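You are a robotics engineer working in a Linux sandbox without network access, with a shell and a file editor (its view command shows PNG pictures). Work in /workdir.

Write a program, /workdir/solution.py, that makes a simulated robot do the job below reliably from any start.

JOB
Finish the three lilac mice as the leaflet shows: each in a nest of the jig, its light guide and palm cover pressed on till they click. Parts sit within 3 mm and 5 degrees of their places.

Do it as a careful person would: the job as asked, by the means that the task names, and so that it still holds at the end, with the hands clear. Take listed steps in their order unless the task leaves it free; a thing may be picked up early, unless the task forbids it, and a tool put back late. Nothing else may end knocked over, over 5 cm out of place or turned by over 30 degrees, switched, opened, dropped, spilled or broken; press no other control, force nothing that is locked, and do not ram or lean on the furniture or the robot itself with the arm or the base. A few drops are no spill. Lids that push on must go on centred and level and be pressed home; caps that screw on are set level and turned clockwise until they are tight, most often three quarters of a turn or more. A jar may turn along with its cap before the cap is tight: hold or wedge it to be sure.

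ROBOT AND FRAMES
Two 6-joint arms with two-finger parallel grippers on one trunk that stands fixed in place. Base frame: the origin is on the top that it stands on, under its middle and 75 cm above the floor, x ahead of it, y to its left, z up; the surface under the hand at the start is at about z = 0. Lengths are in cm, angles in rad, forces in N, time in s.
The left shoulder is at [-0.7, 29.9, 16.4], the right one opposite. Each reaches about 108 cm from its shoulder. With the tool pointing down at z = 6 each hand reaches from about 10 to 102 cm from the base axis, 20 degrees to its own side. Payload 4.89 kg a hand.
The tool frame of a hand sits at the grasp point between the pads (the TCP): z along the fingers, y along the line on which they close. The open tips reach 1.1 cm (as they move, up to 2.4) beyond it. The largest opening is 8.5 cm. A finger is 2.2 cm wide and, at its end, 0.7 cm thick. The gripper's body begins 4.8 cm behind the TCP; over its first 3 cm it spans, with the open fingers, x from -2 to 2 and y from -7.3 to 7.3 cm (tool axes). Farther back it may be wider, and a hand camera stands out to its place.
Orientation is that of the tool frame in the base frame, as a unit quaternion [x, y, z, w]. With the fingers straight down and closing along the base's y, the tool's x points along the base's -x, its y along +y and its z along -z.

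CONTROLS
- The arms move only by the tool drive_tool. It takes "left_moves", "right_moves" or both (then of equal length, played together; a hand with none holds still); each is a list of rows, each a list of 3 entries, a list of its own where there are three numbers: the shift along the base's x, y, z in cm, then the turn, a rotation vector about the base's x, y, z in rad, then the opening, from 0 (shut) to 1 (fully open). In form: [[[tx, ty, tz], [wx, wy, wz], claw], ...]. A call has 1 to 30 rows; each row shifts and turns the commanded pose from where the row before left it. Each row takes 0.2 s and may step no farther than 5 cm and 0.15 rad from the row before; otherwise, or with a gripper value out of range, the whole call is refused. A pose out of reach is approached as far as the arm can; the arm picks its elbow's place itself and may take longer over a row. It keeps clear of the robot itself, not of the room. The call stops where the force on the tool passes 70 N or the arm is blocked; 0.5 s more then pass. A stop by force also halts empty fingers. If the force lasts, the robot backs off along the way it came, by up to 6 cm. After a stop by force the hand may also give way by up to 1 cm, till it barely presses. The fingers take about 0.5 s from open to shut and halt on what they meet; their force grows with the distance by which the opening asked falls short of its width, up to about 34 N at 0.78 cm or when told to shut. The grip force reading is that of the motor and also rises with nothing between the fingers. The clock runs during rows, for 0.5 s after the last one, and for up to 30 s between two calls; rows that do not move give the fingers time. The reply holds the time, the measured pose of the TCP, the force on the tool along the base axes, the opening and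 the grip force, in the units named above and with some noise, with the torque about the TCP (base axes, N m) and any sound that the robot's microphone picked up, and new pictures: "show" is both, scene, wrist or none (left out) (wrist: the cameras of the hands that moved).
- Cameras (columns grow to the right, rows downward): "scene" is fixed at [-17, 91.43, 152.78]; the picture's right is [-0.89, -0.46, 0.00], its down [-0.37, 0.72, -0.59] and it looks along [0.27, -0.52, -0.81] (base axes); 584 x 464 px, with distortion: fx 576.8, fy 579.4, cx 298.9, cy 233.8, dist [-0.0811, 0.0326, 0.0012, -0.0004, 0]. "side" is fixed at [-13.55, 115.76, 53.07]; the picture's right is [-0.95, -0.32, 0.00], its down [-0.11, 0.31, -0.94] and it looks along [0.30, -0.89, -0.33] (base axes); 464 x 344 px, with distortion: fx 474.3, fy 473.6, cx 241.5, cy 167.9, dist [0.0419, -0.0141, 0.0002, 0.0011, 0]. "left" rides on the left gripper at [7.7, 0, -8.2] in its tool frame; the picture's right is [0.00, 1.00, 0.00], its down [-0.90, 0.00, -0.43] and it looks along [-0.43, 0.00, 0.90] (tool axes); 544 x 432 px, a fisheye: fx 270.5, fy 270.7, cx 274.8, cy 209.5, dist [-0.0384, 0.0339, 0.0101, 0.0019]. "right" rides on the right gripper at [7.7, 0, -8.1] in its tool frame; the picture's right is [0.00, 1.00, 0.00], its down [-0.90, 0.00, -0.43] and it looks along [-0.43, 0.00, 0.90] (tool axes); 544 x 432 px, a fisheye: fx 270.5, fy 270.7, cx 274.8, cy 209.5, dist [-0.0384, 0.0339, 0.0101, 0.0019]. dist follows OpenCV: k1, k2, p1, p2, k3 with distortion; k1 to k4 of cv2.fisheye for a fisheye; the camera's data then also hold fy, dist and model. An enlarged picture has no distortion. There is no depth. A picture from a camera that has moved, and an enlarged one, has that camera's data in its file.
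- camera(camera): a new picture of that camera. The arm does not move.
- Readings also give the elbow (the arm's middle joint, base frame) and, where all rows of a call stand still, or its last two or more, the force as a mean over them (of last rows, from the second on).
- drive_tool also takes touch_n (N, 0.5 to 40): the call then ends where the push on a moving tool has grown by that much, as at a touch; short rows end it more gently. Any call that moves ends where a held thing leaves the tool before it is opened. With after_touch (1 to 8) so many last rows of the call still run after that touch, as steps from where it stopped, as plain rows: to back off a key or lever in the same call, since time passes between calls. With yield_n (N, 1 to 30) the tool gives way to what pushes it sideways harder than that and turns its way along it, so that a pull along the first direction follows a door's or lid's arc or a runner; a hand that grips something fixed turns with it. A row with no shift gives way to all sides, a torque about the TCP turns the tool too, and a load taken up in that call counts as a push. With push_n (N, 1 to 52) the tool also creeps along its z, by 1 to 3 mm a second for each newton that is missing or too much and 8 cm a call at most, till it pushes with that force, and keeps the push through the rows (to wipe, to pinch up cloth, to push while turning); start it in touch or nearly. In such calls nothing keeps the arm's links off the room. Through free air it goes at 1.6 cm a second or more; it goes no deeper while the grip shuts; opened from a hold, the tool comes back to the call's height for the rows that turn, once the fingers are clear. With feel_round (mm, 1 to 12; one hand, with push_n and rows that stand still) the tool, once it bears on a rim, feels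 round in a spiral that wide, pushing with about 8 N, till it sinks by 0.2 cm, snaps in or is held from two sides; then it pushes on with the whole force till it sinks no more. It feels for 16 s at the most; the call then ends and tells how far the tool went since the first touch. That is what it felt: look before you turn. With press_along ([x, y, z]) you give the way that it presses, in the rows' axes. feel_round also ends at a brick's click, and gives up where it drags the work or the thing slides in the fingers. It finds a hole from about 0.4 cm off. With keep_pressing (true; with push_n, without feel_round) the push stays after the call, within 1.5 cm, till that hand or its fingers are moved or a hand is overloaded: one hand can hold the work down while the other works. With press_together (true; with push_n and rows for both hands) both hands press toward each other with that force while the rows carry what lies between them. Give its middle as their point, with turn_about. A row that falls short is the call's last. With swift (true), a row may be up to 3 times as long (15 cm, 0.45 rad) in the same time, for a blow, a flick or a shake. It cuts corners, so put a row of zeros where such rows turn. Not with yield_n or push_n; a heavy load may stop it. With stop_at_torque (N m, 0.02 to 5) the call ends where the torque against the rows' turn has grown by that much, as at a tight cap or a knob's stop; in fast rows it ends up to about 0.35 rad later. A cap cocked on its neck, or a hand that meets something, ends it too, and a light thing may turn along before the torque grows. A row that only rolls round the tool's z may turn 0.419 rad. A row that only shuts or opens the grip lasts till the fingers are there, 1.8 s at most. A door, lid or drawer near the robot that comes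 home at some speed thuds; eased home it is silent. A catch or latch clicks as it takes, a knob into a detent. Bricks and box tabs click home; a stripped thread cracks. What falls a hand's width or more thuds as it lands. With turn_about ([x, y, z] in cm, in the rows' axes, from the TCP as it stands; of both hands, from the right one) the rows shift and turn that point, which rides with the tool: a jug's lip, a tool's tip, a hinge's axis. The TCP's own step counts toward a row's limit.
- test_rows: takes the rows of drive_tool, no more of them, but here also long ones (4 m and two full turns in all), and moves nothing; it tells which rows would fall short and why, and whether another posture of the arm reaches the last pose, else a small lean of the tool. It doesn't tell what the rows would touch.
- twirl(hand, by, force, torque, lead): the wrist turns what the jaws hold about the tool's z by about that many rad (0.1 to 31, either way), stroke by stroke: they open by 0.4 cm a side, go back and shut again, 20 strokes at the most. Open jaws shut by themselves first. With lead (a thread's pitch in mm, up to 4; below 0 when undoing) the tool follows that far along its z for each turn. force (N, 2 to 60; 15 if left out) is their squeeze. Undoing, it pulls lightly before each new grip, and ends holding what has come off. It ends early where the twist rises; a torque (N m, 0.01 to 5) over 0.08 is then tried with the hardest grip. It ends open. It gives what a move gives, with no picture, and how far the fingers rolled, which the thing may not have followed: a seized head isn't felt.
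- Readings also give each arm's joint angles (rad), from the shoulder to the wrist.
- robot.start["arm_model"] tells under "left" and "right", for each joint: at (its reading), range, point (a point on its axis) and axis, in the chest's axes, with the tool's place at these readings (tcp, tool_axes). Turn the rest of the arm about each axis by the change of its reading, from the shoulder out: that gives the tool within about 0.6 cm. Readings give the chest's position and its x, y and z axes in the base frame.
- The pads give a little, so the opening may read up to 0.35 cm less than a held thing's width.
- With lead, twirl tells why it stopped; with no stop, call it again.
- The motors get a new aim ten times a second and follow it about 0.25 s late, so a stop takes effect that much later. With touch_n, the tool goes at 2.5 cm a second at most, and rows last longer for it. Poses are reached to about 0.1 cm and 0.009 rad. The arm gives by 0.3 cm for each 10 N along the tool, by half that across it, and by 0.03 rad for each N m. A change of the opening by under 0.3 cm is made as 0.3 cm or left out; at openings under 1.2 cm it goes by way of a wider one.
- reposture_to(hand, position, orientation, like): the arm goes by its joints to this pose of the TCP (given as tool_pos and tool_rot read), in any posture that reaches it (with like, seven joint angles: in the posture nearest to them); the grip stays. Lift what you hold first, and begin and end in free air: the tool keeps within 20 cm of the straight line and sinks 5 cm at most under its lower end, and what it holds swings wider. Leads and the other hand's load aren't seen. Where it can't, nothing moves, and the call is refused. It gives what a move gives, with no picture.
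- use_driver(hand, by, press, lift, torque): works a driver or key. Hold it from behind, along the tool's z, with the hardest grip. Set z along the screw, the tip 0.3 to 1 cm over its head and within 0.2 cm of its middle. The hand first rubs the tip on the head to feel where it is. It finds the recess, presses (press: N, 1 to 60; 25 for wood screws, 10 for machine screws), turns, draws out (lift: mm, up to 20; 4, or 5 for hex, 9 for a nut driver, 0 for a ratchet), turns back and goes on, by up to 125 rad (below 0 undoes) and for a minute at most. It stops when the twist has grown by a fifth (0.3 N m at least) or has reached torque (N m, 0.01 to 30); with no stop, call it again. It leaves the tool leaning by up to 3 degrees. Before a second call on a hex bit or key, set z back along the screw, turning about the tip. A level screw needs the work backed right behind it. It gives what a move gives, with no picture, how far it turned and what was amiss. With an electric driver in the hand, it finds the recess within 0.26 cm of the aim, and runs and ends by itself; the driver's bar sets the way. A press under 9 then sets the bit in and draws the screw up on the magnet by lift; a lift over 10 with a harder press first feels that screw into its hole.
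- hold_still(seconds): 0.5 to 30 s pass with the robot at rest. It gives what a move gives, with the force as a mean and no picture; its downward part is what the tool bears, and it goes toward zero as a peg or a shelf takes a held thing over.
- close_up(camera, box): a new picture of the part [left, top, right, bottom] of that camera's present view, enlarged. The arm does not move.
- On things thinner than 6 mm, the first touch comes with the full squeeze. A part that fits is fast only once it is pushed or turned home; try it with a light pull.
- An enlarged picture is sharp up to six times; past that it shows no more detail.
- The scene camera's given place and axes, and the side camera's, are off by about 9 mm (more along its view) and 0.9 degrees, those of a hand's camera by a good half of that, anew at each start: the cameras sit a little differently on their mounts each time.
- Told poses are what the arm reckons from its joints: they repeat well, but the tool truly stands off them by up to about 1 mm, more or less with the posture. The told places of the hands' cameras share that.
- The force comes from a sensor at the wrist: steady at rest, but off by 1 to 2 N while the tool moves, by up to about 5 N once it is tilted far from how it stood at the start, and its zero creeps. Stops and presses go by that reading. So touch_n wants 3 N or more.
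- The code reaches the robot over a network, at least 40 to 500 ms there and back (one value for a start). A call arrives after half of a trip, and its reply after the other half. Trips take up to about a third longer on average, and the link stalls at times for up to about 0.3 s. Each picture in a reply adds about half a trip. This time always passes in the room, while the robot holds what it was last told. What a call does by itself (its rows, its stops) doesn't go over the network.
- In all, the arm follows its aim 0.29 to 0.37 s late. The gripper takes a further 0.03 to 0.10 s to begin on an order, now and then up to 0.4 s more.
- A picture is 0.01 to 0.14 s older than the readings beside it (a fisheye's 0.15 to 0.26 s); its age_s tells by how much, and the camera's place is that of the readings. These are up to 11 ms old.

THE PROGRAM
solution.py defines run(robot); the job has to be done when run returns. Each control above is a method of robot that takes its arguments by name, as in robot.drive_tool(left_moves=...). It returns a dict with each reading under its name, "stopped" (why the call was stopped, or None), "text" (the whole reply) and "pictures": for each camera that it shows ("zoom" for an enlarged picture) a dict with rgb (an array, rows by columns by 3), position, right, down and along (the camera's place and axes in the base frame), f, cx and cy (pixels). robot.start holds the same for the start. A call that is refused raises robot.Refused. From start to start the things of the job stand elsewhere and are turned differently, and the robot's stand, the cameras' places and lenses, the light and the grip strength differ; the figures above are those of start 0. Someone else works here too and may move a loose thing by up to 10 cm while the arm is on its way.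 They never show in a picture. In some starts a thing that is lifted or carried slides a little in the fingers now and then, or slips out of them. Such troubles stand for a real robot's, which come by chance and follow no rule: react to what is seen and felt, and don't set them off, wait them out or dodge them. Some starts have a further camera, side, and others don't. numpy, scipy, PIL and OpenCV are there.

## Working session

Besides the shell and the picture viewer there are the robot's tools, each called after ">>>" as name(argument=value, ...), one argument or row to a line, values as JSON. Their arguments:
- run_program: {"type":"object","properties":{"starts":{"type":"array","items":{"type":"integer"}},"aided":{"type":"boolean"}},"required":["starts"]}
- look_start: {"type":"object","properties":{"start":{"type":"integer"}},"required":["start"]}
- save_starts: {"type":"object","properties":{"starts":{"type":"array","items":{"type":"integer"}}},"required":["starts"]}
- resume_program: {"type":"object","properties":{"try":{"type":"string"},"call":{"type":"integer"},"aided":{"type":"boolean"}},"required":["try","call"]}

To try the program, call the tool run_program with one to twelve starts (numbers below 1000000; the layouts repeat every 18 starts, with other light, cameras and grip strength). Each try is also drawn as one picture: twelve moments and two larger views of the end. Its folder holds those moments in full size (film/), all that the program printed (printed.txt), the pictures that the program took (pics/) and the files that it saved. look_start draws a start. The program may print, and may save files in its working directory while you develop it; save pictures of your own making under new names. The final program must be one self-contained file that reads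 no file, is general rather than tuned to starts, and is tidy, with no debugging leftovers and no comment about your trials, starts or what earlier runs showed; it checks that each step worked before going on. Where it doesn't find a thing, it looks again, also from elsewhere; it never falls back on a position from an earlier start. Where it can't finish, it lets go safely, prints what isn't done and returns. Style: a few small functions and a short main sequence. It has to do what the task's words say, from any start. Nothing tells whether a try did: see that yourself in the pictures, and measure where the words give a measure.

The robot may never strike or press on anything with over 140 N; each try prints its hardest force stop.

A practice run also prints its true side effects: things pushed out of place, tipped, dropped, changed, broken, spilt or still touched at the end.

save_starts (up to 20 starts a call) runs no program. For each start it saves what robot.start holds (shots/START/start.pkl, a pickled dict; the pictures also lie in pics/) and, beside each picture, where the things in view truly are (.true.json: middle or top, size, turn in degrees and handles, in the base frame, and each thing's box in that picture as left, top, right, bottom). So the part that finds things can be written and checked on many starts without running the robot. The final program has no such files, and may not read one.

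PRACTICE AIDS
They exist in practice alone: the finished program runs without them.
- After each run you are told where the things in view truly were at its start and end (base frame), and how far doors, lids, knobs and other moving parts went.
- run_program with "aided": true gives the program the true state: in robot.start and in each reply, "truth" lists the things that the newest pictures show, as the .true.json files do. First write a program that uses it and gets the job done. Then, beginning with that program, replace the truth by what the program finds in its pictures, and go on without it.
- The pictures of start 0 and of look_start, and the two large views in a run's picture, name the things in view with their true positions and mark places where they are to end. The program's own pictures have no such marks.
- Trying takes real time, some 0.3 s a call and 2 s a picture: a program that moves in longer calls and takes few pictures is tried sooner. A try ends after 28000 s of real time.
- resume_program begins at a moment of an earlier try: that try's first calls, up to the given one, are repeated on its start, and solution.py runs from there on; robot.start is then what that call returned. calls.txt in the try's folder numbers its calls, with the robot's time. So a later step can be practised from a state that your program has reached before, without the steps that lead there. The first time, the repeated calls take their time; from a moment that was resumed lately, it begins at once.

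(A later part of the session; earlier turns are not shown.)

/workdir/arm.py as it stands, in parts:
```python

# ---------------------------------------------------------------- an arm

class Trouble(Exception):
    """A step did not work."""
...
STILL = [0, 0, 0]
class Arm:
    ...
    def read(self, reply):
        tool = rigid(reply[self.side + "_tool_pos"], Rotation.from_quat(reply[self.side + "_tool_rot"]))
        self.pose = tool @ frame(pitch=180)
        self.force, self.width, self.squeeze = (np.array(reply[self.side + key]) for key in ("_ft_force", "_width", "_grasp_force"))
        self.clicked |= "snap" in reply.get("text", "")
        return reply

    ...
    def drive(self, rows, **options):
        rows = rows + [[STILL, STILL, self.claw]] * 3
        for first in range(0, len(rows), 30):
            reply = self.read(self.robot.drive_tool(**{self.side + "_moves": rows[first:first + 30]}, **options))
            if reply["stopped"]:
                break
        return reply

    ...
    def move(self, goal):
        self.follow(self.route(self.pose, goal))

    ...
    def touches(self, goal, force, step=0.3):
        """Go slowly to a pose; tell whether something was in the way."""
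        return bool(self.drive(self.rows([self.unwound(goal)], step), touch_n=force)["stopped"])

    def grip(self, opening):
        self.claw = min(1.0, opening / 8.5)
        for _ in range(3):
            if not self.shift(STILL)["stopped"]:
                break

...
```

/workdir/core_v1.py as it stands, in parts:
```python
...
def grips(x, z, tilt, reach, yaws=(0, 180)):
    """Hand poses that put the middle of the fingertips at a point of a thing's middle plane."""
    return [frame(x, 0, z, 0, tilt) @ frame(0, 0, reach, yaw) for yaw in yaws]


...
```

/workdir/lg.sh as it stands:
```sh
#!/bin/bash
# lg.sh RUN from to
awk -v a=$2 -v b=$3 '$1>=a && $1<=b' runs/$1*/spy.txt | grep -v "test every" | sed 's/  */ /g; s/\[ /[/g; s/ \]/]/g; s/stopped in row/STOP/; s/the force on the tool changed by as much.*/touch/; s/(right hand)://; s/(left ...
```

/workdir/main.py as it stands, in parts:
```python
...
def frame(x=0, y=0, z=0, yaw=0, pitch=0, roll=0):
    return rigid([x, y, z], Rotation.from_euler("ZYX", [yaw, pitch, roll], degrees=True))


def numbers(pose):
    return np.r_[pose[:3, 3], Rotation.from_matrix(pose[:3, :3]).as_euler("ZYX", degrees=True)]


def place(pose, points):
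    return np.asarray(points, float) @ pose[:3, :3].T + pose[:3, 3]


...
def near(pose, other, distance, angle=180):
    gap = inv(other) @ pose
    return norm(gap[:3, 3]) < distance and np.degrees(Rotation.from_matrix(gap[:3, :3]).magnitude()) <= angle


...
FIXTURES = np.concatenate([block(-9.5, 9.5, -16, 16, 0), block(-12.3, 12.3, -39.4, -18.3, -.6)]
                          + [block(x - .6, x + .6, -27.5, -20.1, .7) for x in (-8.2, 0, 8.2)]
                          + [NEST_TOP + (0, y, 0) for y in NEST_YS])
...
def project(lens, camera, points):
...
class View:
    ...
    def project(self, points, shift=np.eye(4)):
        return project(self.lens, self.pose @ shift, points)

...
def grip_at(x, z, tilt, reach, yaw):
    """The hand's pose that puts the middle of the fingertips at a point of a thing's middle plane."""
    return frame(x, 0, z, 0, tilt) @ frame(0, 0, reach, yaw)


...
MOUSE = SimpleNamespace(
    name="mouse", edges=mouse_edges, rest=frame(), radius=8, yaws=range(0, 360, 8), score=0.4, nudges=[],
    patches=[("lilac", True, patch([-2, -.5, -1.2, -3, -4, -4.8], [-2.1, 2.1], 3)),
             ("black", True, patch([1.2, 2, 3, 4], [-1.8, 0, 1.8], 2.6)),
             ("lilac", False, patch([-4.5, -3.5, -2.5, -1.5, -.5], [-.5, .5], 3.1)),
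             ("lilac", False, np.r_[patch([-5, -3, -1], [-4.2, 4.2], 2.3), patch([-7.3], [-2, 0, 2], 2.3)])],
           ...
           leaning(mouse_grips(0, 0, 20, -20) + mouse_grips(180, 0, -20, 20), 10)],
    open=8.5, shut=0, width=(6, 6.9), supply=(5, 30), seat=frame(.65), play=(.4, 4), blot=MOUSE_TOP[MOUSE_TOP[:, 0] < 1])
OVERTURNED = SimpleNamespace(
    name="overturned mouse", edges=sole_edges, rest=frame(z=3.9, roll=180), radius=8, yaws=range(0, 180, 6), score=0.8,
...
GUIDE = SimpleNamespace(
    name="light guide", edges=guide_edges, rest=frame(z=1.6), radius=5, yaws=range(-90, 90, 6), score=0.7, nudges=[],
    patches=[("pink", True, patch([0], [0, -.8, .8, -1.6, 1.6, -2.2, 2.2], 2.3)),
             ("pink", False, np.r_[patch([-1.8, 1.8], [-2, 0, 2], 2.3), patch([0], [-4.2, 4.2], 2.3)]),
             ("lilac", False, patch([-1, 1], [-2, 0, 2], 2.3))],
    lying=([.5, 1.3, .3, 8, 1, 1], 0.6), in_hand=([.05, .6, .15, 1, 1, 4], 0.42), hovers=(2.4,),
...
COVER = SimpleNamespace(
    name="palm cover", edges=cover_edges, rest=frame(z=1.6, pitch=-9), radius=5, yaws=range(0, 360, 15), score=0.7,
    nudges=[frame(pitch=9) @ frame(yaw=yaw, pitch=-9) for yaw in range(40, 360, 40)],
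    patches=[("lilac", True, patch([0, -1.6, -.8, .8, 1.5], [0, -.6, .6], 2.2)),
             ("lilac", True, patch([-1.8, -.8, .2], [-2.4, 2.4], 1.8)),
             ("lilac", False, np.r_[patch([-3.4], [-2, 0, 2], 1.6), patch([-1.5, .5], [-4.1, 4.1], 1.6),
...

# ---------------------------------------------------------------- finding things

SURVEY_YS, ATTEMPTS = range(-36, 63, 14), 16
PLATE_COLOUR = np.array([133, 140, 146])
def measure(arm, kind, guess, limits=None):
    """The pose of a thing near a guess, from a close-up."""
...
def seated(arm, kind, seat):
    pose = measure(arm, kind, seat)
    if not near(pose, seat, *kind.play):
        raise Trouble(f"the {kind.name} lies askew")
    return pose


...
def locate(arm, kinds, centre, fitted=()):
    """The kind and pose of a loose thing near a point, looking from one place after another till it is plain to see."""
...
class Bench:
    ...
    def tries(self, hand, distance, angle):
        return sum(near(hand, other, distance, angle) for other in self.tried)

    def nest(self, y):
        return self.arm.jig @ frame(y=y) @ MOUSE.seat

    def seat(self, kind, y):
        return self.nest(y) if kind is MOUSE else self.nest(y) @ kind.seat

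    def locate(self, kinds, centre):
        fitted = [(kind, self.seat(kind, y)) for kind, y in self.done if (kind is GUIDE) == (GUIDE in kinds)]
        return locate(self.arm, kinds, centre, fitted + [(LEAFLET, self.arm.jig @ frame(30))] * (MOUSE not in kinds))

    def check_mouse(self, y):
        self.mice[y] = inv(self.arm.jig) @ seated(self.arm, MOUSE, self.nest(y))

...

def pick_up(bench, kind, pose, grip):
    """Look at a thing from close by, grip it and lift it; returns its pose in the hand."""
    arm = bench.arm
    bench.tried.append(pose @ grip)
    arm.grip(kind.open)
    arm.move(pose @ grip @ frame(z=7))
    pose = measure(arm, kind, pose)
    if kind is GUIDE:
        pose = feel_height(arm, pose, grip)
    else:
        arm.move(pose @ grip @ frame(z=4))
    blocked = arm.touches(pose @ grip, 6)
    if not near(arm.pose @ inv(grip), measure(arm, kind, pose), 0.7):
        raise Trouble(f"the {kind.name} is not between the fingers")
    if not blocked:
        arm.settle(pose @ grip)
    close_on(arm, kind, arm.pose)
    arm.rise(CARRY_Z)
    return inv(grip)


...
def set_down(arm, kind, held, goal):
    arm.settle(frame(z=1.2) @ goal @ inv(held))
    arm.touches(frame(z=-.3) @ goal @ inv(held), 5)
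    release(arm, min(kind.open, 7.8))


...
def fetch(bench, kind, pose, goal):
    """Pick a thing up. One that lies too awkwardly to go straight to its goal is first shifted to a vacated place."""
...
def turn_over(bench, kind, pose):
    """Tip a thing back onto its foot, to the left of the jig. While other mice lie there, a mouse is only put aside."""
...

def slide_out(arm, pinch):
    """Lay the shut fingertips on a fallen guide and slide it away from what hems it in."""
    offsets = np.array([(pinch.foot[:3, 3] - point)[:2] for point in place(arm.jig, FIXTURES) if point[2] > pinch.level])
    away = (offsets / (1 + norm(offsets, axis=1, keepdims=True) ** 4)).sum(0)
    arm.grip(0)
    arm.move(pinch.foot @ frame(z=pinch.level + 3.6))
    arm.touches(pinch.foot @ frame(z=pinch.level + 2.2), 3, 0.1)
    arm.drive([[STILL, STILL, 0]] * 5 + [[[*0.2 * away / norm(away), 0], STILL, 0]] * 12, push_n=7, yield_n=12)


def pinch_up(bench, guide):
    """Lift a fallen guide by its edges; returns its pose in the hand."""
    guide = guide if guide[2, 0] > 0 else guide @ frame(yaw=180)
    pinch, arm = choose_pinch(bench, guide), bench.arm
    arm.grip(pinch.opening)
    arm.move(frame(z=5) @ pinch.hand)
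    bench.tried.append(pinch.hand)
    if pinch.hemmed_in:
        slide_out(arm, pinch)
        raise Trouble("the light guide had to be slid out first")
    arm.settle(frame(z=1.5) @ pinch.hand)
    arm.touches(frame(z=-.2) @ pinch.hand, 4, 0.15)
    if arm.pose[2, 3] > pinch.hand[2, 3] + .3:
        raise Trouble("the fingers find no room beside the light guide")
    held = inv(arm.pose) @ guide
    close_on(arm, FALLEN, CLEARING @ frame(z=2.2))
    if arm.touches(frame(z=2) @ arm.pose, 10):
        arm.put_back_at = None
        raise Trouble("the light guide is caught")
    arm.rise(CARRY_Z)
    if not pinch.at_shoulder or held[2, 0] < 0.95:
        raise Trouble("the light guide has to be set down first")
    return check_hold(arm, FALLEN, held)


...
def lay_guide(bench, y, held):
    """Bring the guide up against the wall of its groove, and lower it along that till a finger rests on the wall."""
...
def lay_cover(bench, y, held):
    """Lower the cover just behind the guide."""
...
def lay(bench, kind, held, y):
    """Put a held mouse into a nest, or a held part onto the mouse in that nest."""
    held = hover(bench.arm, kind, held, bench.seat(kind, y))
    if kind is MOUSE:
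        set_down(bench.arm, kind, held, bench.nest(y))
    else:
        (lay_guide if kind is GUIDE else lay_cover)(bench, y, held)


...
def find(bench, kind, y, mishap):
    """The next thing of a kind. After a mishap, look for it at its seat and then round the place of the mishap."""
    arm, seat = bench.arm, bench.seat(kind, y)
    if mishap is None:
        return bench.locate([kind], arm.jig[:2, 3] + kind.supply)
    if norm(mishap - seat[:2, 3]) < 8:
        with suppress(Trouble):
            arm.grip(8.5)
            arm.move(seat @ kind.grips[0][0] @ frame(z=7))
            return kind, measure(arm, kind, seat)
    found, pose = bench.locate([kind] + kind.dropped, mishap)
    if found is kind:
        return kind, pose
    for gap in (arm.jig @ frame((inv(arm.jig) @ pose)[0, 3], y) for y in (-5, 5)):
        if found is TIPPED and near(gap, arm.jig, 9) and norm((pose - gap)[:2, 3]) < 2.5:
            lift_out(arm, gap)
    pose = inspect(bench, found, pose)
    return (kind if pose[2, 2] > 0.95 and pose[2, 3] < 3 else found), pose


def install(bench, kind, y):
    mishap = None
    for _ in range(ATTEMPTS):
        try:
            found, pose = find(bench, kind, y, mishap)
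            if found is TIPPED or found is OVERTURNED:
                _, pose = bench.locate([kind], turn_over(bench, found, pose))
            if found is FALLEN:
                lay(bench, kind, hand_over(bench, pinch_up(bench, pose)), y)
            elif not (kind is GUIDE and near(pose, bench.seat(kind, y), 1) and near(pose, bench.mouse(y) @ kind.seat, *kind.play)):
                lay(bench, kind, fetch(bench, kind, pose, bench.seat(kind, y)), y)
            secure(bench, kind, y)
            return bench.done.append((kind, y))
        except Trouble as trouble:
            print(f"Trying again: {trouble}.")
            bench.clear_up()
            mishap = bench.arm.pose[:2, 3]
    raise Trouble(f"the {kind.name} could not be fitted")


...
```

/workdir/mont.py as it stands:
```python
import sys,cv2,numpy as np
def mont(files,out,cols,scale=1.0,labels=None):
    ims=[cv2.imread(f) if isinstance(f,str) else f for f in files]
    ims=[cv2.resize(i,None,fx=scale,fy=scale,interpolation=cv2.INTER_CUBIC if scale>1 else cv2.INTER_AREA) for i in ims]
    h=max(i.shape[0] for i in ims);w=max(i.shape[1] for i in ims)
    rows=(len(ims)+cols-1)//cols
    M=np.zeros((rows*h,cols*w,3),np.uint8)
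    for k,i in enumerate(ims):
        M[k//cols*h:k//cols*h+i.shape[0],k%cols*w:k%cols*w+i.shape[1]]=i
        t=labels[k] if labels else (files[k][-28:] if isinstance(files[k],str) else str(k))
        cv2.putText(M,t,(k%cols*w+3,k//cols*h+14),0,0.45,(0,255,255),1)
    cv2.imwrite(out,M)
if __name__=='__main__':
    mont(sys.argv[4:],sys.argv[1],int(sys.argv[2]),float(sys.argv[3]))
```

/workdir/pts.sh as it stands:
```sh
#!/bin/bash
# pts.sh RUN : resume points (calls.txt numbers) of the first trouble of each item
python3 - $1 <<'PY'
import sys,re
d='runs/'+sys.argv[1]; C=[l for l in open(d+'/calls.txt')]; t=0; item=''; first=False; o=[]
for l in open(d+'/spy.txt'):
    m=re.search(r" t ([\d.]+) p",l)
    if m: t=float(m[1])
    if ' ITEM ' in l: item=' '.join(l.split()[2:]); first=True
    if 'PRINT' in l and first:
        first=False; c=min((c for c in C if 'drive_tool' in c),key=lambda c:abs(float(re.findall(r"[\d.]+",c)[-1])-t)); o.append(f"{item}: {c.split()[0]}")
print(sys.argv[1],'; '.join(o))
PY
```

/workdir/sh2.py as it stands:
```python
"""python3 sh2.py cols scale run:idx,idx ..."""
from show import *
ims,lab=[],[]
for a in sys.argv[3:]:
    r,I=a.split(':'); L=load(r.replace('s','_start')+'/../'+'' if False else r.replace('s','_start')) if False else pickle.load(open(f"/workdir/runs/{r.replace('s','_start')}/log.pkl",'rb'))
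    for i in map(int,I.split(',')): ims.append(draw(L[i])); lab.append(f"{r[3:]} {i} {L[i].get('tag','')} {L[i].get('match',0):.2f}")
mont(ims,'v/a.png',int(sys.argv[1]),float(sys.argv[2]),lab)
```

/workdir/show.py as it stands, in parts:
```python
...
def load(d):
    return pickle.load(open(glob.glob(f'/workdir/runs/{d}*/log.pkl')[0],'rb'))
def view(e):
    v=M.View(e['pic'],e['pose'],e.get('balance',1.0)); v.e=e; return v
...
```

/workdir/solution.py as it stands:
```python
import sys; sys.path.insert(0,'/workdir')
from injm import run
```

```bash
cd /workdir; grep -c INJECTED runs/055*/spy.txt | tr '\n' ' ' | sed 's,runs/055_start,,g; s,/spy.txt,,g'; echo; grep -l "R . overtu.*m=\[[0-9.]* *[01]\.[89 \]]" runs/055*/spy.txt; ./lg.sh 055_start342 68 104 170 | grep -E " [MRIP] |PRINT|STOP|ITEM"; echo; ./lg.sh 055_start338 270 455 150 | grep -E " [MRIP] |PRINT|STOP|ITEM" | grep -v NONE; python3 sh2.py 3 0.7 055s342:19,20,21
```

```text
334:4 335:3 336:2 337:3 338:6 339:4 340:6 341:7 342:1 343:3 344:4 345:2 
runs/055_start338/spy.txt
71 PRINT Trying again: the left arm did not arrive: INJECTED mouse.
80 R l mouse #19 m=[1. 0.32] at [31.53 12.63 0.14 63.89 -0.41 -0.22] [31.5, 12.7, 1.9] 0
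84 M pick_up l mouse #20 m=1.00 at [31.48 12.64 -0.03 63.91] d [-0.02 0.05 -0.17 0.02 0.22 0.21] err [-0.02 -0.07 -0.03] -0.1 tilt 0
86 l 17 {'touch_n': 6} t 185.8 p [32.31, 14.24, 4.63] F [0.2, -0.2, 2.2] w 8.51 g 0.1 STOP 10  touch
87 M pick_up l mouse #21 m=1.00 at [31.47 12.62 -0.05 63.89] d [-0.02 -0. -0.02 -0.03 0.25 -0.05] err [-0.03 -0.08 -0.05] -0.1 tilt 0
87 PRINT Trying again: the mouse is not between the fingers.
96 R l mouse #23 m=[1. 0.48] at [31.48 12.69 0.11 63.9 -0.35 -0.18] [31.5, 12.7, 1.9] 0
100 M pick_up l mouse #24 m=1.00 at [31.49 12.67 -0.03 63.87] d [-0.02 -0.02 -0.13 -0.03 0.01 0.06] err [-0.02 -0.04 -0.03] -0.1 tilt 0
102 l 17 {'touch_n': 6} t 214.3 p [32.42, 14.58, 4.84] F [0.1, -0.3, 2.2] w 8.51 g 0.2 STOP 9  touch
103 M pick_up l mouse #25 m=1.00 at [31.48 12.64 -0.05 63.89] d [-0.04 -0. -0.02 0.03 0.21 0.02] err [-0.03 -0.07 -0.05] -0.1 tilt 0
103 PRINT Trying again: the mouse is not between the fingers.

273 M check_hold r mouse #57 m=1.00 at [32.59 -4.98 6.49 -0.25] d [0.01 0.01 -0.04 -0.25 -0.09 -0.38] err [-0.11 0.03 -0.11] -0.2 tilt 0
275 M check_hold r mouse #58 m=1.00 at [32.58 -4.96 3.36 -0.22] d [0. -0. -0. 0.02 -0.03 -0.04] err [-0.11 0.05 -0.14] -0.2 tilt 0
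278 r 8 {'touch_n': 5} t 511.4 p [34.38, -5.07, 3.67] F [0.0, -0.7, 1.1] w 6.56 g 36.6 STOP 7  touch
281 M seated r mouse #59 m=1.00 at [32.57 -5.06 0.97 0.17] d [-0.01 -0.07 -0.05 0.25 0.1 -0.03] err [-0.13 0.04 -0.03] 0.2 tilt 0
281 ITEM mouse 10
305 PRINT Trying again: no mouse was found.
334 PRINT Trying again: no mouse was found.
343 R r overtu #82 m=[0.21 1.] at [41.16 20.41 3.97 124.9 -7.68 179.69] [41.2, 20.7, 1.9] 173
350 I #84 m=0.98 at [41.24 20.52 3.74 124.76 -7.11 179.78] up 0.12 err [0.04 -0.18 1.84] 173
354 M pick_up r mouse #86 m=0.95 at [41.21 20.57 3.85 124.75] d [0.07 0. -0.1 0.01 0.55 0.34] err [0.01 -0.13 1.95] 179.7 tilt 173
357 M pick_up r mouse #87 m=0.92 at [41.23 20.59 3.76 124.76] d [-0. 0.03 0.08 -0.01 -0.13 0.06] err [0.03 -0.11 1.86] 179.8 tilt 173
363 r 30 t 631.2 p [32.04, 22.84, 10.48] F [-0.3, -1.2, 0.6] w 0.0 g 29.2 STOP 7  the held thing left the tool; the commanded pose is now the measured
363 PRINT Trying again: the right arm did not arrive: STOP 7  the held thing left the tool; the commanded pose is now the measured one.
372 R r overtu #89 m=[0.2 1.] at [34.53 17.29 3.98 136.46 -7.77 178.07] [34.5, 17.5, 1.9] 172
379 I #91 m=0.93 at [34.55 17.3 3.75 136.39 -7.3 177.84] up 0.13 err [0.05 -0.2 1.85] 172
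383 M pick_up r mouse #93 m=0.94 at [34.51 17.35 3.84 136.39] d [0.07 0.01 -0.08 0.02 0.45 0.5] err [0.01 -0.15 1.94] -179.6 tilt 172
386 M pick_up r mouse #94 m=0.91 at [34.49 17.38 3.77 136.36] d [0.03 0. 0.07 0.03 -0.1 -0.03] err [-0.01 -0.12 1.87] -179.6 tilt 172
396 r 8 {'touch_n': 5} t 696.0 p [41.39, 34.35, 3.92] F [1.2, -1.0, 2.1] w 6.6 g 37.0 STOP 7  touch
408 M pick_up l mouse #95 m=1.00 at [40.03 32.95 3.82 45.52] d [-0.02 0.07 -0.02 -0.52 0.77 -0.06] err [-0.17 -0.15 1.92] -179.5 tilt 172
411 M pick_up l mouse #96 m=1.00 at [39.99 32.9 3.77 45.52] d [-0.07 0.01 0.04 0. -0.18 0.02] err [-0.21 -0.2 1.87] -179.5 tilt 172
418 l 22 t 754.5 p [32.05, 34.14, 13.68] F [0.2, 2.2, -2.1] w 0.0 g 29.9 heard: click STOP 10  the held thing left the tool; the commanded pose is now
418 PRINT Trying again: the left arm did not arrive: STOP 10  the held thing left the tool; the commanded pose is now the measured one.
427 R l mouse #98 m=[1. 0.44] at [32.33 32.94 0.06 89.81 -0.24 -0.17] [32.3, 32.9, 1.9] 0
431 M pick_up l mouse #99 m=1.00 at [32.36 32.9 -0.02 89.8] d [-0.04 -0.03 -0.08 -0.01 0.19 -0.] err [0.05 -0. -0.02] -0.2 tilt 0
434 M pick_up l mouse #100 m=1.00 at [32.33 32.9 -0.05 89.85] d [0. 0.03 -0.03 0.05 0.08 0.05] err [0.03 0. -0.05] -0.2 tilt 0
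440 M check_hold l mouse #101 m=1.00 at [32.63 5.02 6.51 -0.15] d [-0.02 0.02 -0.03 -0.5 0.2 0.26] err [0.03 0. -0.09] -0.2 tilt 0
443 M check_hold l mouse #102 m=1.00 at [33.38 4.96 1.43 0.36] d [0.73 -0.02 -2.04 0.51 -3.85 -0.04] err [-0.04 -0.04 0.02] 0.4 tilt 4
447 l 9 {'touch_n': 5} t 809.1 p [34.13, 4.98, 5.71] F [1.0, 0.8, 0.1] w 6.04 g 36.5 STOP 9  touch
450 M seated l mouse #103 m=1.00 at [32.72 4.97 1.02 -0.12] d [0.06 -0.04 -0.01 -0.1 -0.05 0.02] err [0.02 -0.03 0.02] -0.1 tilt 0
```

View /workdir/v/a.png

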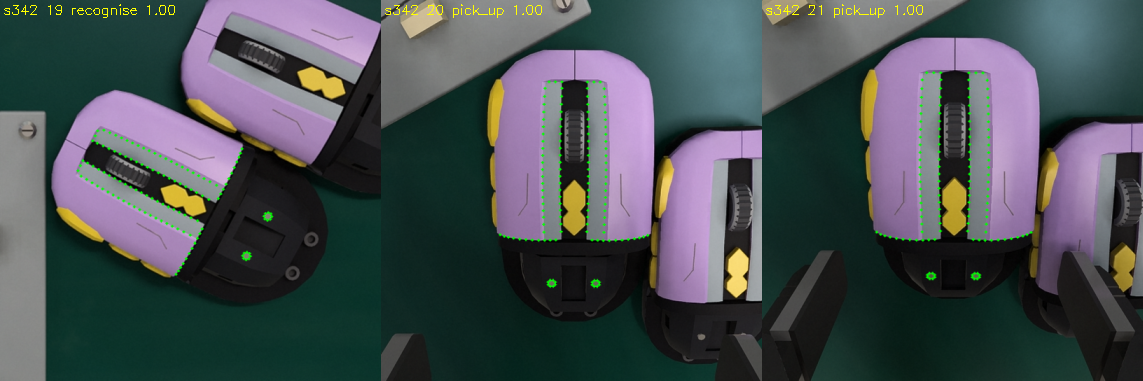

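```bash
cd /workdir; python3 - <<'E'
s=open('arm.py').read()
s=s.replace('''        self.force, self.width, self.squeeze = (np.array(reply[self.side + key]) for key in ("_ft_force", "_width", "_grasp_force"))
''','''        self.force, self.torque, self.width, self.squeeze = (
            np.array(reply[self.side + key]) for key in ("_ft_force", "_torque", "_width", "_grasp_force"))
''')
open('arm.py','w').write(s)
s=open('steps.py').read()
s=s.replace('''def pick_up(bench''','''def drag(arm, hand, way):
    """Lower the shut fingertips towards a pose till they lie on a thing, and slide it a little."""
    arm.move(hand @ frame(z=5))
    arm.grip(0)
    arm.touches(hand, 3, 0.1)
    arm.drive([[STILL, STILL, 0]] * 5 + [[[*0.2 * way[:2] / (norm(way[:2]) + 1e-9), 0], STILL, 0]] * 12, push_n=7, yield_n=12)


def pick_up(bench''',1)
s=s.replace('''    blocked = arm.touches(pose @ grip, 6)
    if not near(arm.pose @ inv(grip), measure(arm, kind, pose), 0.7):
        raise''','''    free = arm.torque
    blocked = arm.touches(pose @ grip, 6)
    if not near(arm.pose @ inv(grip), measure(arm, kind, pose), 0.7):
        if blocked and kind is not GUIDE and bench.tries(pose @ grip, 1.5, 180) > 1:
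            print("TQ", free, arm.torque, arm.force)
            drag(arm, pose @ frame(1) @ grip, np.cross(arm.torque - free, [0, 0, 1]))
        raise''',1)
a=s.index('def slide_out('); b=s.index('def pinch_up(')
s=s[:a]+'''def slide_out(arm, pinch):
    """Slide a fallen guide away from what hems it in."""
    offsets = np.array([(pinch.foot[:3, 3] - point)[:2] for point in place(arm.jig, FIXTURES) if point[2] > pinch.level])
    drag(arm, pinch.foot @ frame(z=pinch.level + 2.2), (offsets / (1 + norm(offsets, axis=1, keepdims=True) ** 4)).sum(0))


'''+s[b:]
open('steps.py','w').write(s)
E
cat core.py arm.py steps.py > main.py; ./pts.sh 055_start342; printf "import sys; sys.path.insert(0,'/workdir')\nfrom res import run\n" > solution.py
```

```text
055_start342 mouse -10: 71
```

>>> resume_program(
  try="055_start342",
  call=71,
  aided=true,
)

```text
start 342: the program ran to its end; ended at 852 s after 320 calls; force stops 0; side effects: none; picture: runs/056_start342/film.png
truly, at the start (base frame, cm): bare lilac mouse middle [26.8, 18.0, 1.9], turned -22.0 degrees; bare lilac mouse middle [42.2, 19.2, 1.9], turned -19.0 degrees; bare lilac mouse middle [23.6, 35.3, 1.9], turned 176.0 degrees; pink light guide middle [28.8, -33.8, 1.6], turned -90.0 degrees; lilac palm cover middle [28.0, -43.6, 1.6], turned -89.0 degrees; pink light guide middle [37.0, -33.8, 1.6], turned -90.0 degrees; lilac palm cover middle [36.7, -42.6, 1.6], turned -92.0 degrees; pink light guide middle [45.2, -33.8, 1.6], turned -90.0 degrees; lilac palm cover middle [45.7, -42.6, 1.6], turned -82.0 degrees; leaflet middle [65.3, -10.2, 13.3], turned -90.0 degrees; left mouse button middle [43.1, 16.1, 2.7], turned to -0.0 degrees (shut 0.0, open 1.0); yellow thumb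 button middle [44.7, 17.0, 2.2], slid to -0.0 (shut 0.0, open 0.1); yellow speed button middle [41.9, 18.3, 3.4], slid to -0.0 (shut 0.0, open 0.1); scroll wheel middle [41.1, 16.0, 2.4], turned to -0.0 degrees (shut 0.0, open 360.0); right mouse button middle [39.6, 17.3, 2.7], turned to -0.0 degrees (shut 0.0, open 1.0); yellow thumb button middle [29.2, 15.7, 2.2], slid to -0.0 (shut 0.0, open 0.1)
truly, at the end (base frame, cm): bare lilac mouse middle [26.6, 18.2, 1.9], turned -23.0 degrees; bare lilac mouse middle [31.5, 11.8, 1.9], turned -46.0 degrees; bare lilac mouse middle [23.6, 35.3, 1.9], turned 176.0 degrees; pink light guide middle [28.8, -33.8, 1.6], turned -90.0 degrees; lilac palm cover middle [28.0, -43.6, 1.6], turned -89.0 degrees; pink light guide middle [37.0, -33.8, 1.6], turned -90.0 degrees; lilac palm cover middle [36.7, -42.6, 1.6], turned -92.0 degrees; pink light guide middle [45.2, -33.8, 1.6], turned -90.0 degrees; lilac palm cover middle [45.7, -42.6, 1.6], turned -82.0 degrees; yellow speed button middle [30.8, 11.1, 3.4], slid to -0.0 (shut 0.0, open 0.1); yellow thumb button middle [32.7, 8.7, 2.2], slid to -0.0 (shut 0.0, open 0.1); left mouse button middle [30.8, 8.6, 2.7], turned to -0.0 degrees (shut 0.0, open 1.0); right mouse button middle [28.3, 11.3, 2.7], turned to -0.0 degrees (shut 0.0, open 1.0); scroll wheel middle [29.0, 9.4, 2.4], turned to -0.6 degrees (shut 0.0, open 360.0); yellow thumb button middle [28.9, 15.9, 2.2], slid to -0.0 (shut 0.0, open 0.1); left mouse button middle [27.2, 15.1, 2.7], turned to -0.0 degrees (shut 0.0, open 1.0)
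truly, parts that move: left mouse button turns from 0 (shut) to 1 (open) degrees: -0 at the start, -0 to -0 on the way, -0 at the end; yellow thumb button slides from 0 (shut) to 1 (open) mm: -0 at the start, -0 to -0 on the way, -0 at the end; yellow speed button slides from 0 (shut) to 1 (open) mm: -0 at the start, -0 to -0 on the way, -0 at the end; scroll wheel turns from 0 (shut) to 360 (open) degrees: -0 at the start, -0.6 to -0 on the way, -0.6 at the end; right mouse button turns from 0 (shut) to 1 (open) degrees: -0 at the start, -0 to -0 on the way, -0 at the end; right mouse button turns from 0 (shut) to 1 (open) degrees: -0 at the start, -0 to -0 on the way, -0 at the end; right mouse button turns from 0 (shut) to 1 (open) degrees: -0 at the start, -0 to -0 on the way, -0 at the end; right mouse button turns from 0 (shut) to 1 (open) degrees: -0 at the start, -0 to -0 on the way, -0 at the end
16 mouse is not between fingers.
32 TQ [ 0.01 -0.04  0.04] [-0.02  0.    0.05] [ 0.2 -0.
36 mouse is not between fingers.
52 TQ [-0.03 -0.08 -0.02] [-0.01 -0.02  0.01] [-0.3 -0.
56 mouse is not between fingers.
72 TQ [ 0.04 -0.07  0.02] [0.08 0.01 0.  ] [ 0.7 -1.2  
76 mouse is not between fingers.
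92 TQ [ 0.01 -0.04  0.02] [0.02 0.08 0.01] [ 0.6 -0.8  
96 mouse is not between fingers.
112 TQ [ 0.    0.01 -0.01] [0.08 0.08 0.01] [ 0.3 -0.5  
116 mouse is not between fingers.
132 TQ [ 0.03 -0.02  0.02] [ 0.1   0.09 -0.01] [ 0.1 -0.
136 mouse is not between fingers.
152 TQ [ 0.06 -0.02  0.01] [0.07 0.02 0.04] [ 0.1 -1.1  
156 mouse is not between fingers.
172 TQ [0.06 0.04 0.01] [0.15 0.13 0.04] [ 0.7 -1.1  1.7
176 mouse is not between fingers.
192 TQ [0.06 0.03 0.02] [0.07 0.08 0.01] [ 0.2 -0.6  2.5
196 mouse is not between fingers.
212 TQ [0.06 0.02 0.03] [0.08 0.06 0.02] [ 0.4 -0.6  2.8
216 mouse is not between fingers.
232 TQ [0.01 0.   0.01] [0.02 0.09 0.03] [ 0.8 -0.4  1.6
236 mouse is not between fingers.
252 TQ [0.02 0.   0.02] [0.04 0.11 0.01] [ 0.2 -0.3  2.5
256 mouse is not between fingers.
272 TQ [0.05 0.04 0.03] [0.09 0.07 0.05] [ 0.1 -1.   2.9
276 mouse is not between fingers.
292 TQ [-0.07  0.02  0.  ] [0.08 0.09 0.04] [ 0.5 -1.1  
296 mouse is not between fingers.
312 TQ [0.02 0.07 0.03] [0.07 0.09 0.02] [ 0.9 -0.8  1.3
316 mouse is not between fingers.
 1031, in install
    raise Trouble(f"the {kind.name} could not be fitted")
main.Trouble: the mouse could not be fitted

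calls 320 pics 64 t 851.6 real 1281
```

```bash
cd /workdir; ./lg.sh 056_start342 29 50 170 | grep -v "test "; ./lg.sh 056_start342 50 320 120 | grep -E " R |push_n" | head -24
```

```text
29 M pick_up l mouse #6 m=1.00 at [31.48 12.66 -0.02 63.88] d [-0.08 0. -0.17 -0.04 0. 0.14] err [-0.02 -0.05 -0.02] -0.1 tilt 0
30 l 4 t 211.4 p [32.54, 14.85, 6.64] F [-0.3, 0.1, 1.1] w 8.51 g 0.0 
31 l 17 {'touch_n': 6} t 214.0 p [32.4, 14.55, 4.85] F [0.2, -0.7, 2.8] w 8.51 g 0.2 STOP 9  touch
32 M pick_up l mouse #7 m=1.00 at [31.51 12.62 -0.02 63.91] d [-0.03 -0.04 0. 0.04 0.24 -0.02] err [0. -0.08 -0.02] -0.1 tilt 0
32 PRINT TQ [0.01 -0.04 0.04] [-0.02 0. 0.05] [0.2 -0.7 2.8]
33 l 4 t 216.3 p [33.06, 15.91, 7.63] F [-0.6, -0.1, 0.0] w 8.51 g 0.1 
34 l 4 t 218.7 p [33.06, 15.91, 7.63] F [-0.7, 0.1, 0.1] w 0.0 g 23.2 
35 l 30 {'touch_n': 3} t 225.0 p [32.8, 15.72, 5.29] F [0.1, 0.1, 1.2] w 0.0 g 19.5 STOP 27  touch
36 l 20 {'push_n': 7, 'yield_n': 12} t 229.9 p [34.76, 17.05, 4.77] F [-1.6, 0.7, 6.2] w 0.0 g 19.3 
36 PRINT Trying again: the mouse is not between the fingers.
37 l 4 t 231.7 p [34.77, 17.05, 4.77] F [-1.7, 0.6, 6.2] w 0.0 g 19.1 
38 l 4 t 233.4 p [34.77, 17.05, 4.77] F [-1.5, 0.7, 6.3] w 0.0 g 18.7 
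39 l 5 t 235.5 p [35.02, 17.86, 9.49] F [-0.2, -0.1, 0.3] w 0.0 g 23.6 
40 l 4 t 237.2 p [35.09, 17.79, 10.49] F [-0.7, 0.1, 0.3] w 0.0 g 23.7 
41 l 4 t 239.6 p [35.04, 17.82, 10.48] F [-0.8, 0.1, 0.0] w 8.51 g 0.1 
43 l 16 t 244.1 p [32.06, 20.0, 38.06] F [-0.6, 0.0, 0.0] w 8.51 g 0.1 
45 R l mouse #9 m=[1. 0.53] at [31.52 12.73 0.12 63.91 -0.35 -0.16] [31.5, 12.7, 1.9] 0
47 l 4 t 248.7 p [32.06, 20.0, 38.06] F [-0.5, -0.1, 0.3] w 8.51 g 0.0 
48 l 19 t 253.5 p [31.69, 13.1, 9.8] F [0.0, -0.1, -0.1] w 8.51 g 0.0 
49 M pick_up l mouse #10 m=1.00 at [31.47 12.63 -0.02 63.88] d [-0.12 -0. -0.14 -0.03 0.44 0.09] err [-0.03 -0.07 -0.02] -0.1 tilt 0
50 l 4 t 255.8 p [31.95, 13.63, 6.66] F [-0.5, 0.2, 0.1] w 8.51 g 0.0 
56 l 20 {'push_n': 7, 'yield_n': 12} t 273.8 p [34.95, 14.0, 4.94] F [1.5, -0.9, 6.8] w 0.0 g 21.1 
65 R l mouse #13 m=[1. 0.39] at [31.43 12.72 0.12 64.13 -0.3 -0.18] [31.4, 12.7, 1.9] 0
76 l 20 {'push_n': 7, 'yield_n': 12} t 318.5 p [34.77, 14.05, 5.59] F [-0.3, 0.6, 0.6] w 0.0 g 19.9 
85 R l mouse #17 m=[1. 0.45] at [31.46 12.71 0.1 64.15 -0.36 -0.26] [31.4, 12.7, 1.9] 0
96 l 20 {'push_n': 7, 'yield_n': 12} t 362.3 p [35.2, 15.12, 4.73] F [2.2, 1.7, 6.8] w 0.0 g 20.4 
105 R l mouse #21 m=[1. 0.39] at [31.43 12.75 0.19 64.29 -0.36 -0.16] [31.4, 12.7, 1.9] 0
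116 l 20 {'push_n': 7, 'yield_n': 12} t 405.7 p [34.05, 12.83, 5.28] F [-0.4, 1.6, 7.6] w 0.0 g 20.7 
125 R l mouse #25 m=[1. 0.32] at [31.33 12.3 0.15 61.79 -0.47 -0.15] [31.3, 12.3, 1.9] 0
136 l 20 {'push_n': 7, 'yield_n': 12} t 450.0 p [34.71, 13.36, 4.9] F [1.1, -0.2, 4.3] w 0.0 g 20.9 
145 R l mouse #29 m=[1. 0.42] at [31.33 12.4 0.14 61.63 -0.36 -0.21] [31.3, 12.3, 1.9] 0
156 l 20 {'push_n': 7, 'yield_n': 12} t 494.2 p [35.11, 14.33, 4.7] F [1.6, 0.6, 7.3] w 0.0 g 22.1 
165 R l mouse #33 m=[1. 0.45] at [31.32 12.43 0.09 61.76 -0.42 -0.19] [31.3, 12.3, 1.9] 0
176 l 20 {'push_n': 7, 'yield_n': 12} t 538.2 p [34.09, 12.61, 5.2] F [-0.7, -1.8, 7.2] w 0.0 g 22.9 
185 R l mouse #37 m=[1. 0.33] at [31.28 12.28 0.13 60.02 -0.48 -0.16] [31.2, 12.3, 1.9] 0
196 l 20 {'push_n': 7, 'yield_n': 12} t 581.9 p [35.12, 14.17, 4.84] F [1.2, -0.9, 6.2] w 0.0 g 23.3 
205 R l mouse #41 m=[1. 0.52] at [31.21 12.33 0.14 60.19 -0.36 -0.2] [31.2, 12.3, 1.9] 0
216 l 20 {'push_n': 7, 'yield_n': 12} t 625.2 p [34.95, 14.06, 4.78] F [1.0, 0.5, 4.6] w 0.0 g 23.3 
225 R l mouse #45 m=[1. 0.42] at [31.22 12.36 0.13 60.35 -0.43 -0.23] [31.2, 12.3, 1.9] 0
236 l 20 {'push_n': 7, 'yield_n': 12} t 669.4 p [34.89, 14.03, 5.01] F [1.7, -0.1, 4.6] w 0.0 g 22.9 
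245 R l mouse #49 m=[1. 0.42] at [31.18 12.37 0.16 60.48 -0.36 -0.19] [31.1, 12.3, 1.9] 0
256 l 20 {'push_n': 7, 'yield_n': 12} t 713.3 p [34.96, 14.2, 4.87] F [0.9, -0.5, 4.7] w 0.0 g 21.8 
265 R l mouse #53 m=[1. 0.38] at [31.15 12.35 0.15 60.58 -0.33 -0.18] [31.1, 12.3, 1.9] 0
276 l 20 {'push_n': 7, 'yield_n': 12} t 757.5 p [34.12, 13.27, 5.16] F [0.7, 0.1, 5.3] w 0.0 g 20.7 
285 R l mouse #57 m=[1. 0.58] at [31.14 12.35 0.1 60.47 -0.37 -0.22] [31.1, 12.3, 1.9] 0
```

```bash
cd /workdir; python3 - <<'E'
from show import *
L=load('052_start326'); I=[i for i,e in enumerate(L) if e.get('tag')=='seated' and e.get('kind')=='mouse']
ims=[]
def crop(e,c,r):
    v=view(e); p=v.project(M.place(e['fit'],c)); im=np.uint8(e['pic']['rgb'])[...,::-1]
    im=cv2.getRectSubPix(im,(2*r,2*r),tuple(map(float,p))); im=np.uint8(255*(im/255.)**.5); return cv2.resize(im,(520,520),interpolation=cv2.INTER_CUBIC)
print(I,[M.numbers(L[i]['hand'])[2:4].round() for i in I])
ims=[crop(L[i],(3,0,2),150) for i in (I[0],I[3])]
L=load('053_start204'); i=[i for i,e in enumerate(L) if e.get('tag')=='recognise' and e.get('kind')=='mouse'][-1]
ims.append(crop(L[i],(3,0,2),150))
mont(ims,'v/a.png',3,.8,['']*3)
E
```

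```text
[20, 27, 34, 40, 41, 43, 49, 50, 52, 58, 59, 61, 67, 68, 70, 76, 77, 79, 85, 86, 88] [array([ 9., -0.]), array([ 9., -0.]), array([ 9., -0.]), array([ 9., 90.]), array([12., 90.]), array([10., 91.]), array([ 9., 90.]), array([12., 90.]), array([10., 90.]), array([ 9., 90.]), array([12., 90.]), array([10., 90.]), array([7., 0.]), array([10.,  1.]), array([10.,  1.]), array([7., 0.]), array([ 9., -0.]), array([10., -0.]), array([7., 0.]), array([9., 1.]), array([10.,  1.])]
```

View /workdir/v/a.png

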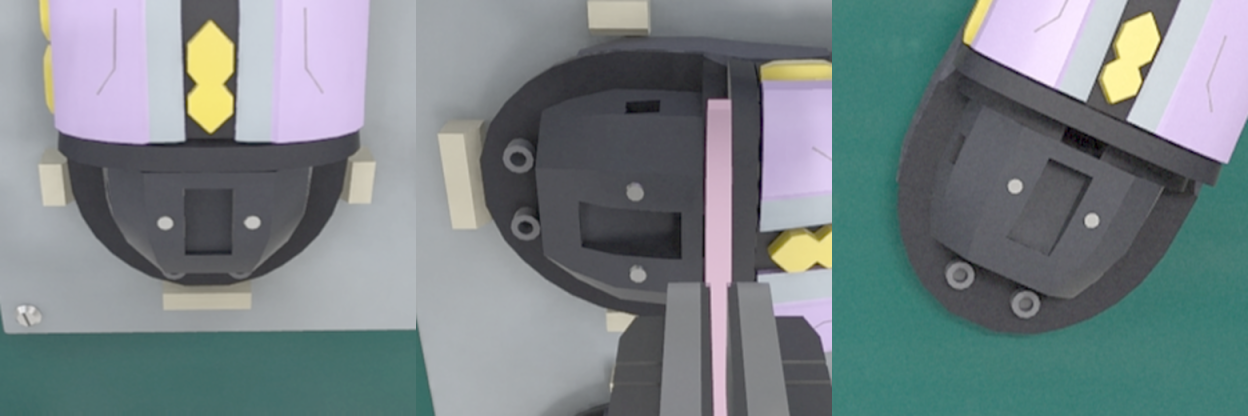

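```bash
cd /workdir; python3 - <<'E'
m=open('keep/main_055.py').read()
a=m.index('\n\n# ---------------------------------------------------------------- an arm'); b=m.index('\n\n# ---------------------------------------------------------------- finding things')
core,arm,steps=m[:a],m[a:b],m[b:]
core=core.replace("supply=(5, 30), seat=frame(.65), play","supply=(5, 30), seat=frame(), play")
core=core.replace('''OVERTURNED = SimpleNamespace(''','''HEMMED_IN = SimpleNamespace(**dict(
    vars(MOUSE), grips=[[grip_at(2.7, 1.5, 0, 2.05, 0)]], steep=[[grip_at(2.7, 1.5, 0, 2.05, 180)]], open=5.6, width=(4.2, 5.4)))
OVERTURNED = SimpleNamespace(''',1)
steps=steps.replace('''    def nest(self, y):
        return self.arm.jig @ frame(y=y) @ MOUSE.seat

    def seat(self, kind, y):
        return self.nest(y) if kind is MOUSE else self.nest(y) @ kind.seat
''','''    def seat(self, kind, y):
        return self.arm.jig @ frame(.65, y) @ kind.seat
''')
steps=steps.replace("seated(self.arm, MOUSE, self.nest(y))","seated(self.arm, MOUSE, self.seat(MOUSE, y))")
steps=steps.replace('''    if kind is MOUSE:
        set_down(bench.arm, kind, held, bench.nest(y))
    else:
        (lay_guide if kind is GUIDE else lay_cover)(bench, y, held)
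''','''    if kind is GUIDE:
        lay_guide(bench, y, held)
    elif kind is COVER:
        lay_cover(bench, y, held)
    else:
        set_down(bench.arm, kind, held, bench.seat(kind, y))
''')
steps=steps.replace('''    if found is kind:
        return kind, pose
''','''    if found is MOUSE and bench.tries(pose @ MOUSE.grips[0][0], 1.5, 180) % 3 == 2:
        return HEMMED_IN, pose
    if found is kind:
        return kind, pose
''')
steps=steps.replace('''                _, pose = bench.locate([kind], turn_over(bench, found, pose))''','''                found, pose = bench.locate([kind], turn_over(bench, found, pose))''')
steps=steps.replace("lay(bench, kind, fetch(bench, kind, pose, bench.seat(kind, y)), y)","lay(bench, found, fetch(bench, found, pose, bench.seat(kind, y)), y)")
open('core.py','w').write(core); open('arm.py','w').write(arm); open('steps.py','w').write(steps)
E
cat core.py arm.py steps.py > main.py; grep -n "nest(" main.py; diff keep/main_055.py main.py | grep -c '^[<>]'
```

```text
25
```

>>> resume_program(
  try="055_start342",
  call=71,
  aided=true,
)

```text
start 342: the program ran to its end; ended at 630 s after 261 calls; force stops 0; side effects: none; picture: runs/057_start342/film.png
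truly, at the start (base frame, cm): bare lilac mouse middle [26.8, 18.0, 1.9], turned -22.0 degrees; bare lilac mouse middle [42.2, 19.2, 1.9], turned -19.0 degrees; bare lilac mouse middle [23.6, 35.3, 1.9], turned 176.0 degrees; pink light guide middle [28.8, -33.8, 1.6], turned -90.0 degrees; lilac palm cover middle [28.0, -43.6, 1.6], turned -89.0 degrees; pink light guide middle [37.0, -33.8, 1.6], turned -90.0 degrees; lilac palm cover middle [36.7, -42.6, 1.6], turned -92.0 degrees; pink light guide middle [45.2, -33.8, 1.6], turned -90.0 degrees; lilac palm cover middle [45.7, -42.6, 1.6], turned -82.0 degrees; leaflet middle [65.3, -10.2, 13.3], turned -90.0 degrees; left mouse button middle [43.1, 16.1, 2.7], turned to -0.0 degrees (shut 0.0, open 1.0); yellow thumb button middle [44.7, 17.0, 2.2], slid to -0.0 (shut 0.0, open 0.1); yellow speed button middle [41.9, 18.3, 3.4], slid to -0.0 (shut 0.0, open 0.1); scroll wheel middle [41.1, 16.0, 2.4], turned to -0.0 degrees (shut 0.0, open 360.0); right mouse button middle [39.6, 17.3, 2.7], turned to -0.0 degrees (shut 0.0, open 1.0); yellow thumb button middle [29.2, 15.7, 2.2], slid to -0.0 (shut 0.0, open 0.1)
truly, at the end (base frame, cm): bare lilac mouse middle [26.5, 18.3, 1.9], turned -23.0 degrees; bare lilac mouse middle [31.5, 12.7, 1.9], turned -26.0 degrees; bare lilac mouse middle [23.6, 35.3, 1.9], turned 176.0 degrees; pink light guide middle [28.8, -33.8, 1.6], turned -90.0 degrees; lilac palm cover middle [28.0, -43.6, 1.6], turned -89.0 degrees; pink light guide middle [37.0, -33.8, 1.6], turned -90.0 degrees; lilac palm cover middle [36.7, -42.6, 1.6], turned -92.0 degrees; pink light guide middle [45.2, -33.8, 1.6], turned -90.0 degrees; lilac palm cover middle [45.7, -42.6, 1.6], turned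 -82.0 degrees; yellow speed button middle [31.0, 11.8, 3.4], slid to -0.0 (shut 0.0, open 0.1); yellow thumb button middle [28.9, 15.9, 2.2], slid to -0.0 (shut 0.0, open 0.1); left mouse button middle [27.2, 15.1, 2.7], turned to -0.0 degrees (shut 0.0, open 1.0); yellow thumb button middle [33.7, 10.2, 2.2], slid to -0.0 (shut 0.0, open 0.1); left mouse button middle [31.9, 9.5, 2.7], turned to -0.0 degrees (shut 0.0, open 1.0); right mouse button middle [28.7, 11.1, 2.7], turned to -0.0 degrees (shut 0.0, open 1.0); yellow speed button middle [26.1, 17.4, 3.4], slid to -0.0 (shut 0.0, open 0.1)
truly, parts that move: left mouse button turns from 0 (shut) to 1 (open) degrees: -0 at the start, -0 to -0 on the way, -0 at the end; yellow thumb button slides from 0 (shut) to 1 (open) mm: -0 at the start, -0 to -0 on the way, -0 at the end; yellow speed button slides from 0 (shut) to 1 (open) mm: -0 at the start, -0 to -0 on the way, -0 at the end; scroll wheel turns from 0 (shut) to 360 (open) degrees: -0 at the start, -0.6 to -0 on the way, -0.6 at the end; right mouse button turns from 0 (shut) to 1 (open) degrees: -0 at the start, -0 to -0 on the way, -0 at the end; left mouse button turns from 0 (shut) to 1 (open) degrees: -0 at the start, -0 to -0 on the way, -0 at the end; scroll wheel turns from 0 (shut) to 360 (open) degrees: -0.6 at the start, -0.6 to -0.6 on the way, -0.6 at the end; left mouse button turns from 0 (shut) to 1 (open) degrees: -0 at the start, -0 to -0 on the way, -0 at the end
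16 mouse is not between fingers.
32 mouse is not between fingers.
49 mouse is not between fingers.
65 mouse is not between fingers.
81 mouse is not between fingers.
97 mouse is not between fingers.
113 mouse is not between fingers.
129 mouse is not between fingers.
145 mouse is not between fingers.
161 mouse is not between fingers.
177 mouse is not between fingers.
193 mouse is not between fingers.
209 mouse is not between fingers.
225 mouse is not between fingers.
241 mouse is not between fingers.
257 mouse is not between fingers.
 1025, in install
    raise Trouble(f"the {kind.name} could not be fitted")
main.Trouble: the mouse could not be fitted

calls 261 pics 65 t 629.6 real 717
```

```bash
cd /workdir; ./lg.sh 057_start342 41 50 170 | grep -v "test "; ./lg.sh 057_start342 50 200 120 | grep -E "touch_n" | head -8;  python3 sh2.py 2 0.9 057s342:10,11
```

```text
41 R l mouse #9 m=[0.24 0.26] NONE at [29.93 16.54 0. 65.79 2.57 -2.02] [26.6, 18.2, 1.9] 0
42 R l mouse #10 m=[1. 0.44] at [31.51 12.71 0.15 63.91 -0.34 -0.2] [31.5, 12.7, 1.9] 0
44 l 4 t 236.1 p [32.03, 19.94, 37.99] F [-0.1, 0.0, -0.3] w 5.63 g 0.0 
45 l 18 t 240.7 p [32.69, 15.18, 10.69] F [-0.5, 0.1, 0.4] w 5.63 g 0.1 
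46 M pick_up l mouse #11 m=1.00 at [31.49 12.67 -0.02 63.9] d [-0.05 -0.01 -0.16 -0.02 0.02 0.18] err [-0.01 -0.04 -0.02] -0.1 tilt 0
47 l 4 t 242.9 p [32.62, 15.01, 7.55] F [-0.3, 0.3, 0.5] w 5.63 g 0.0 
48 l 17 {'touch_n': 6} t 246.1 p [32.68, 14.99, 4.75] F [0.6, -0.1, 1.8] w 5.63 g 0.0 STOP 12  touch
49 M pick_up l mouse #12 m=1.00 at [31.5 12.63 -0.03 63.9] d [-0.02 -0.02 -0.02 0. 0.25 -0.07] err [-0. -0.07 -0.03] -0.1 tilt 0
49 PRINT Trying again: the mouse is not between the fingers.
50 l 4 t 248.4 p [32.67, 14.99, 4.76] F [0.4, 0.1, 1.6] w 5.6 g 0.0 
64 l 17 {'touch_n': 6} t 275.6 p [32.17, 13.97, 4.39] F [0.2, -0.7, 1.7] w 8.51 g 0.1 STOP 11  touch
80 l 17 {'touch_n': 6} t 304.9 p [32.32, 14.22, 4.61] F [0.1, -0.3, 2.0] w 8.51 g 0.0 STOP 10  touch
96 l 17 {'touch_n': 6} t 334.4 p [32.69, 15.01, 4.69] F [0.3, -0.4, 1.6] w 5.63 g 0.1 STOP 13  touch
112 l 17 {'touch_n': 6} t 362.5 p [32.48, 14.59, 4.84] F [-0.1, -0.7, 2.9] w 8.51 g 0.6 STOP 9  touch
128 l 17 {'touch_n': 6} t 391.0 p [32.18, 13.94, 4.37] F [0.7, -0.5, 1.6] w 8.51 g 0.2 STOP 11  touch
144 l 17 {'touch_n': 6} t 421.3 p [32.71, 15.09, 4.73] F [1.0, -0.8, 1.7] w 5.63 g 0.1 STOP 13  touch
160 l 17 {'touch_n': 6} t 450.6 p [32.27, 14.24, 4.64] F [0.7, -0.5, 1.9] w 8.51 g 0.0 STOP 10  touch
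176 l 17 {'touch_n': 6} t 478.4 p [32.41, 14.48, 4.82] F [0.1, -0.4, 2.4] w 8.51 g 0.7 STOP 9  touch
```

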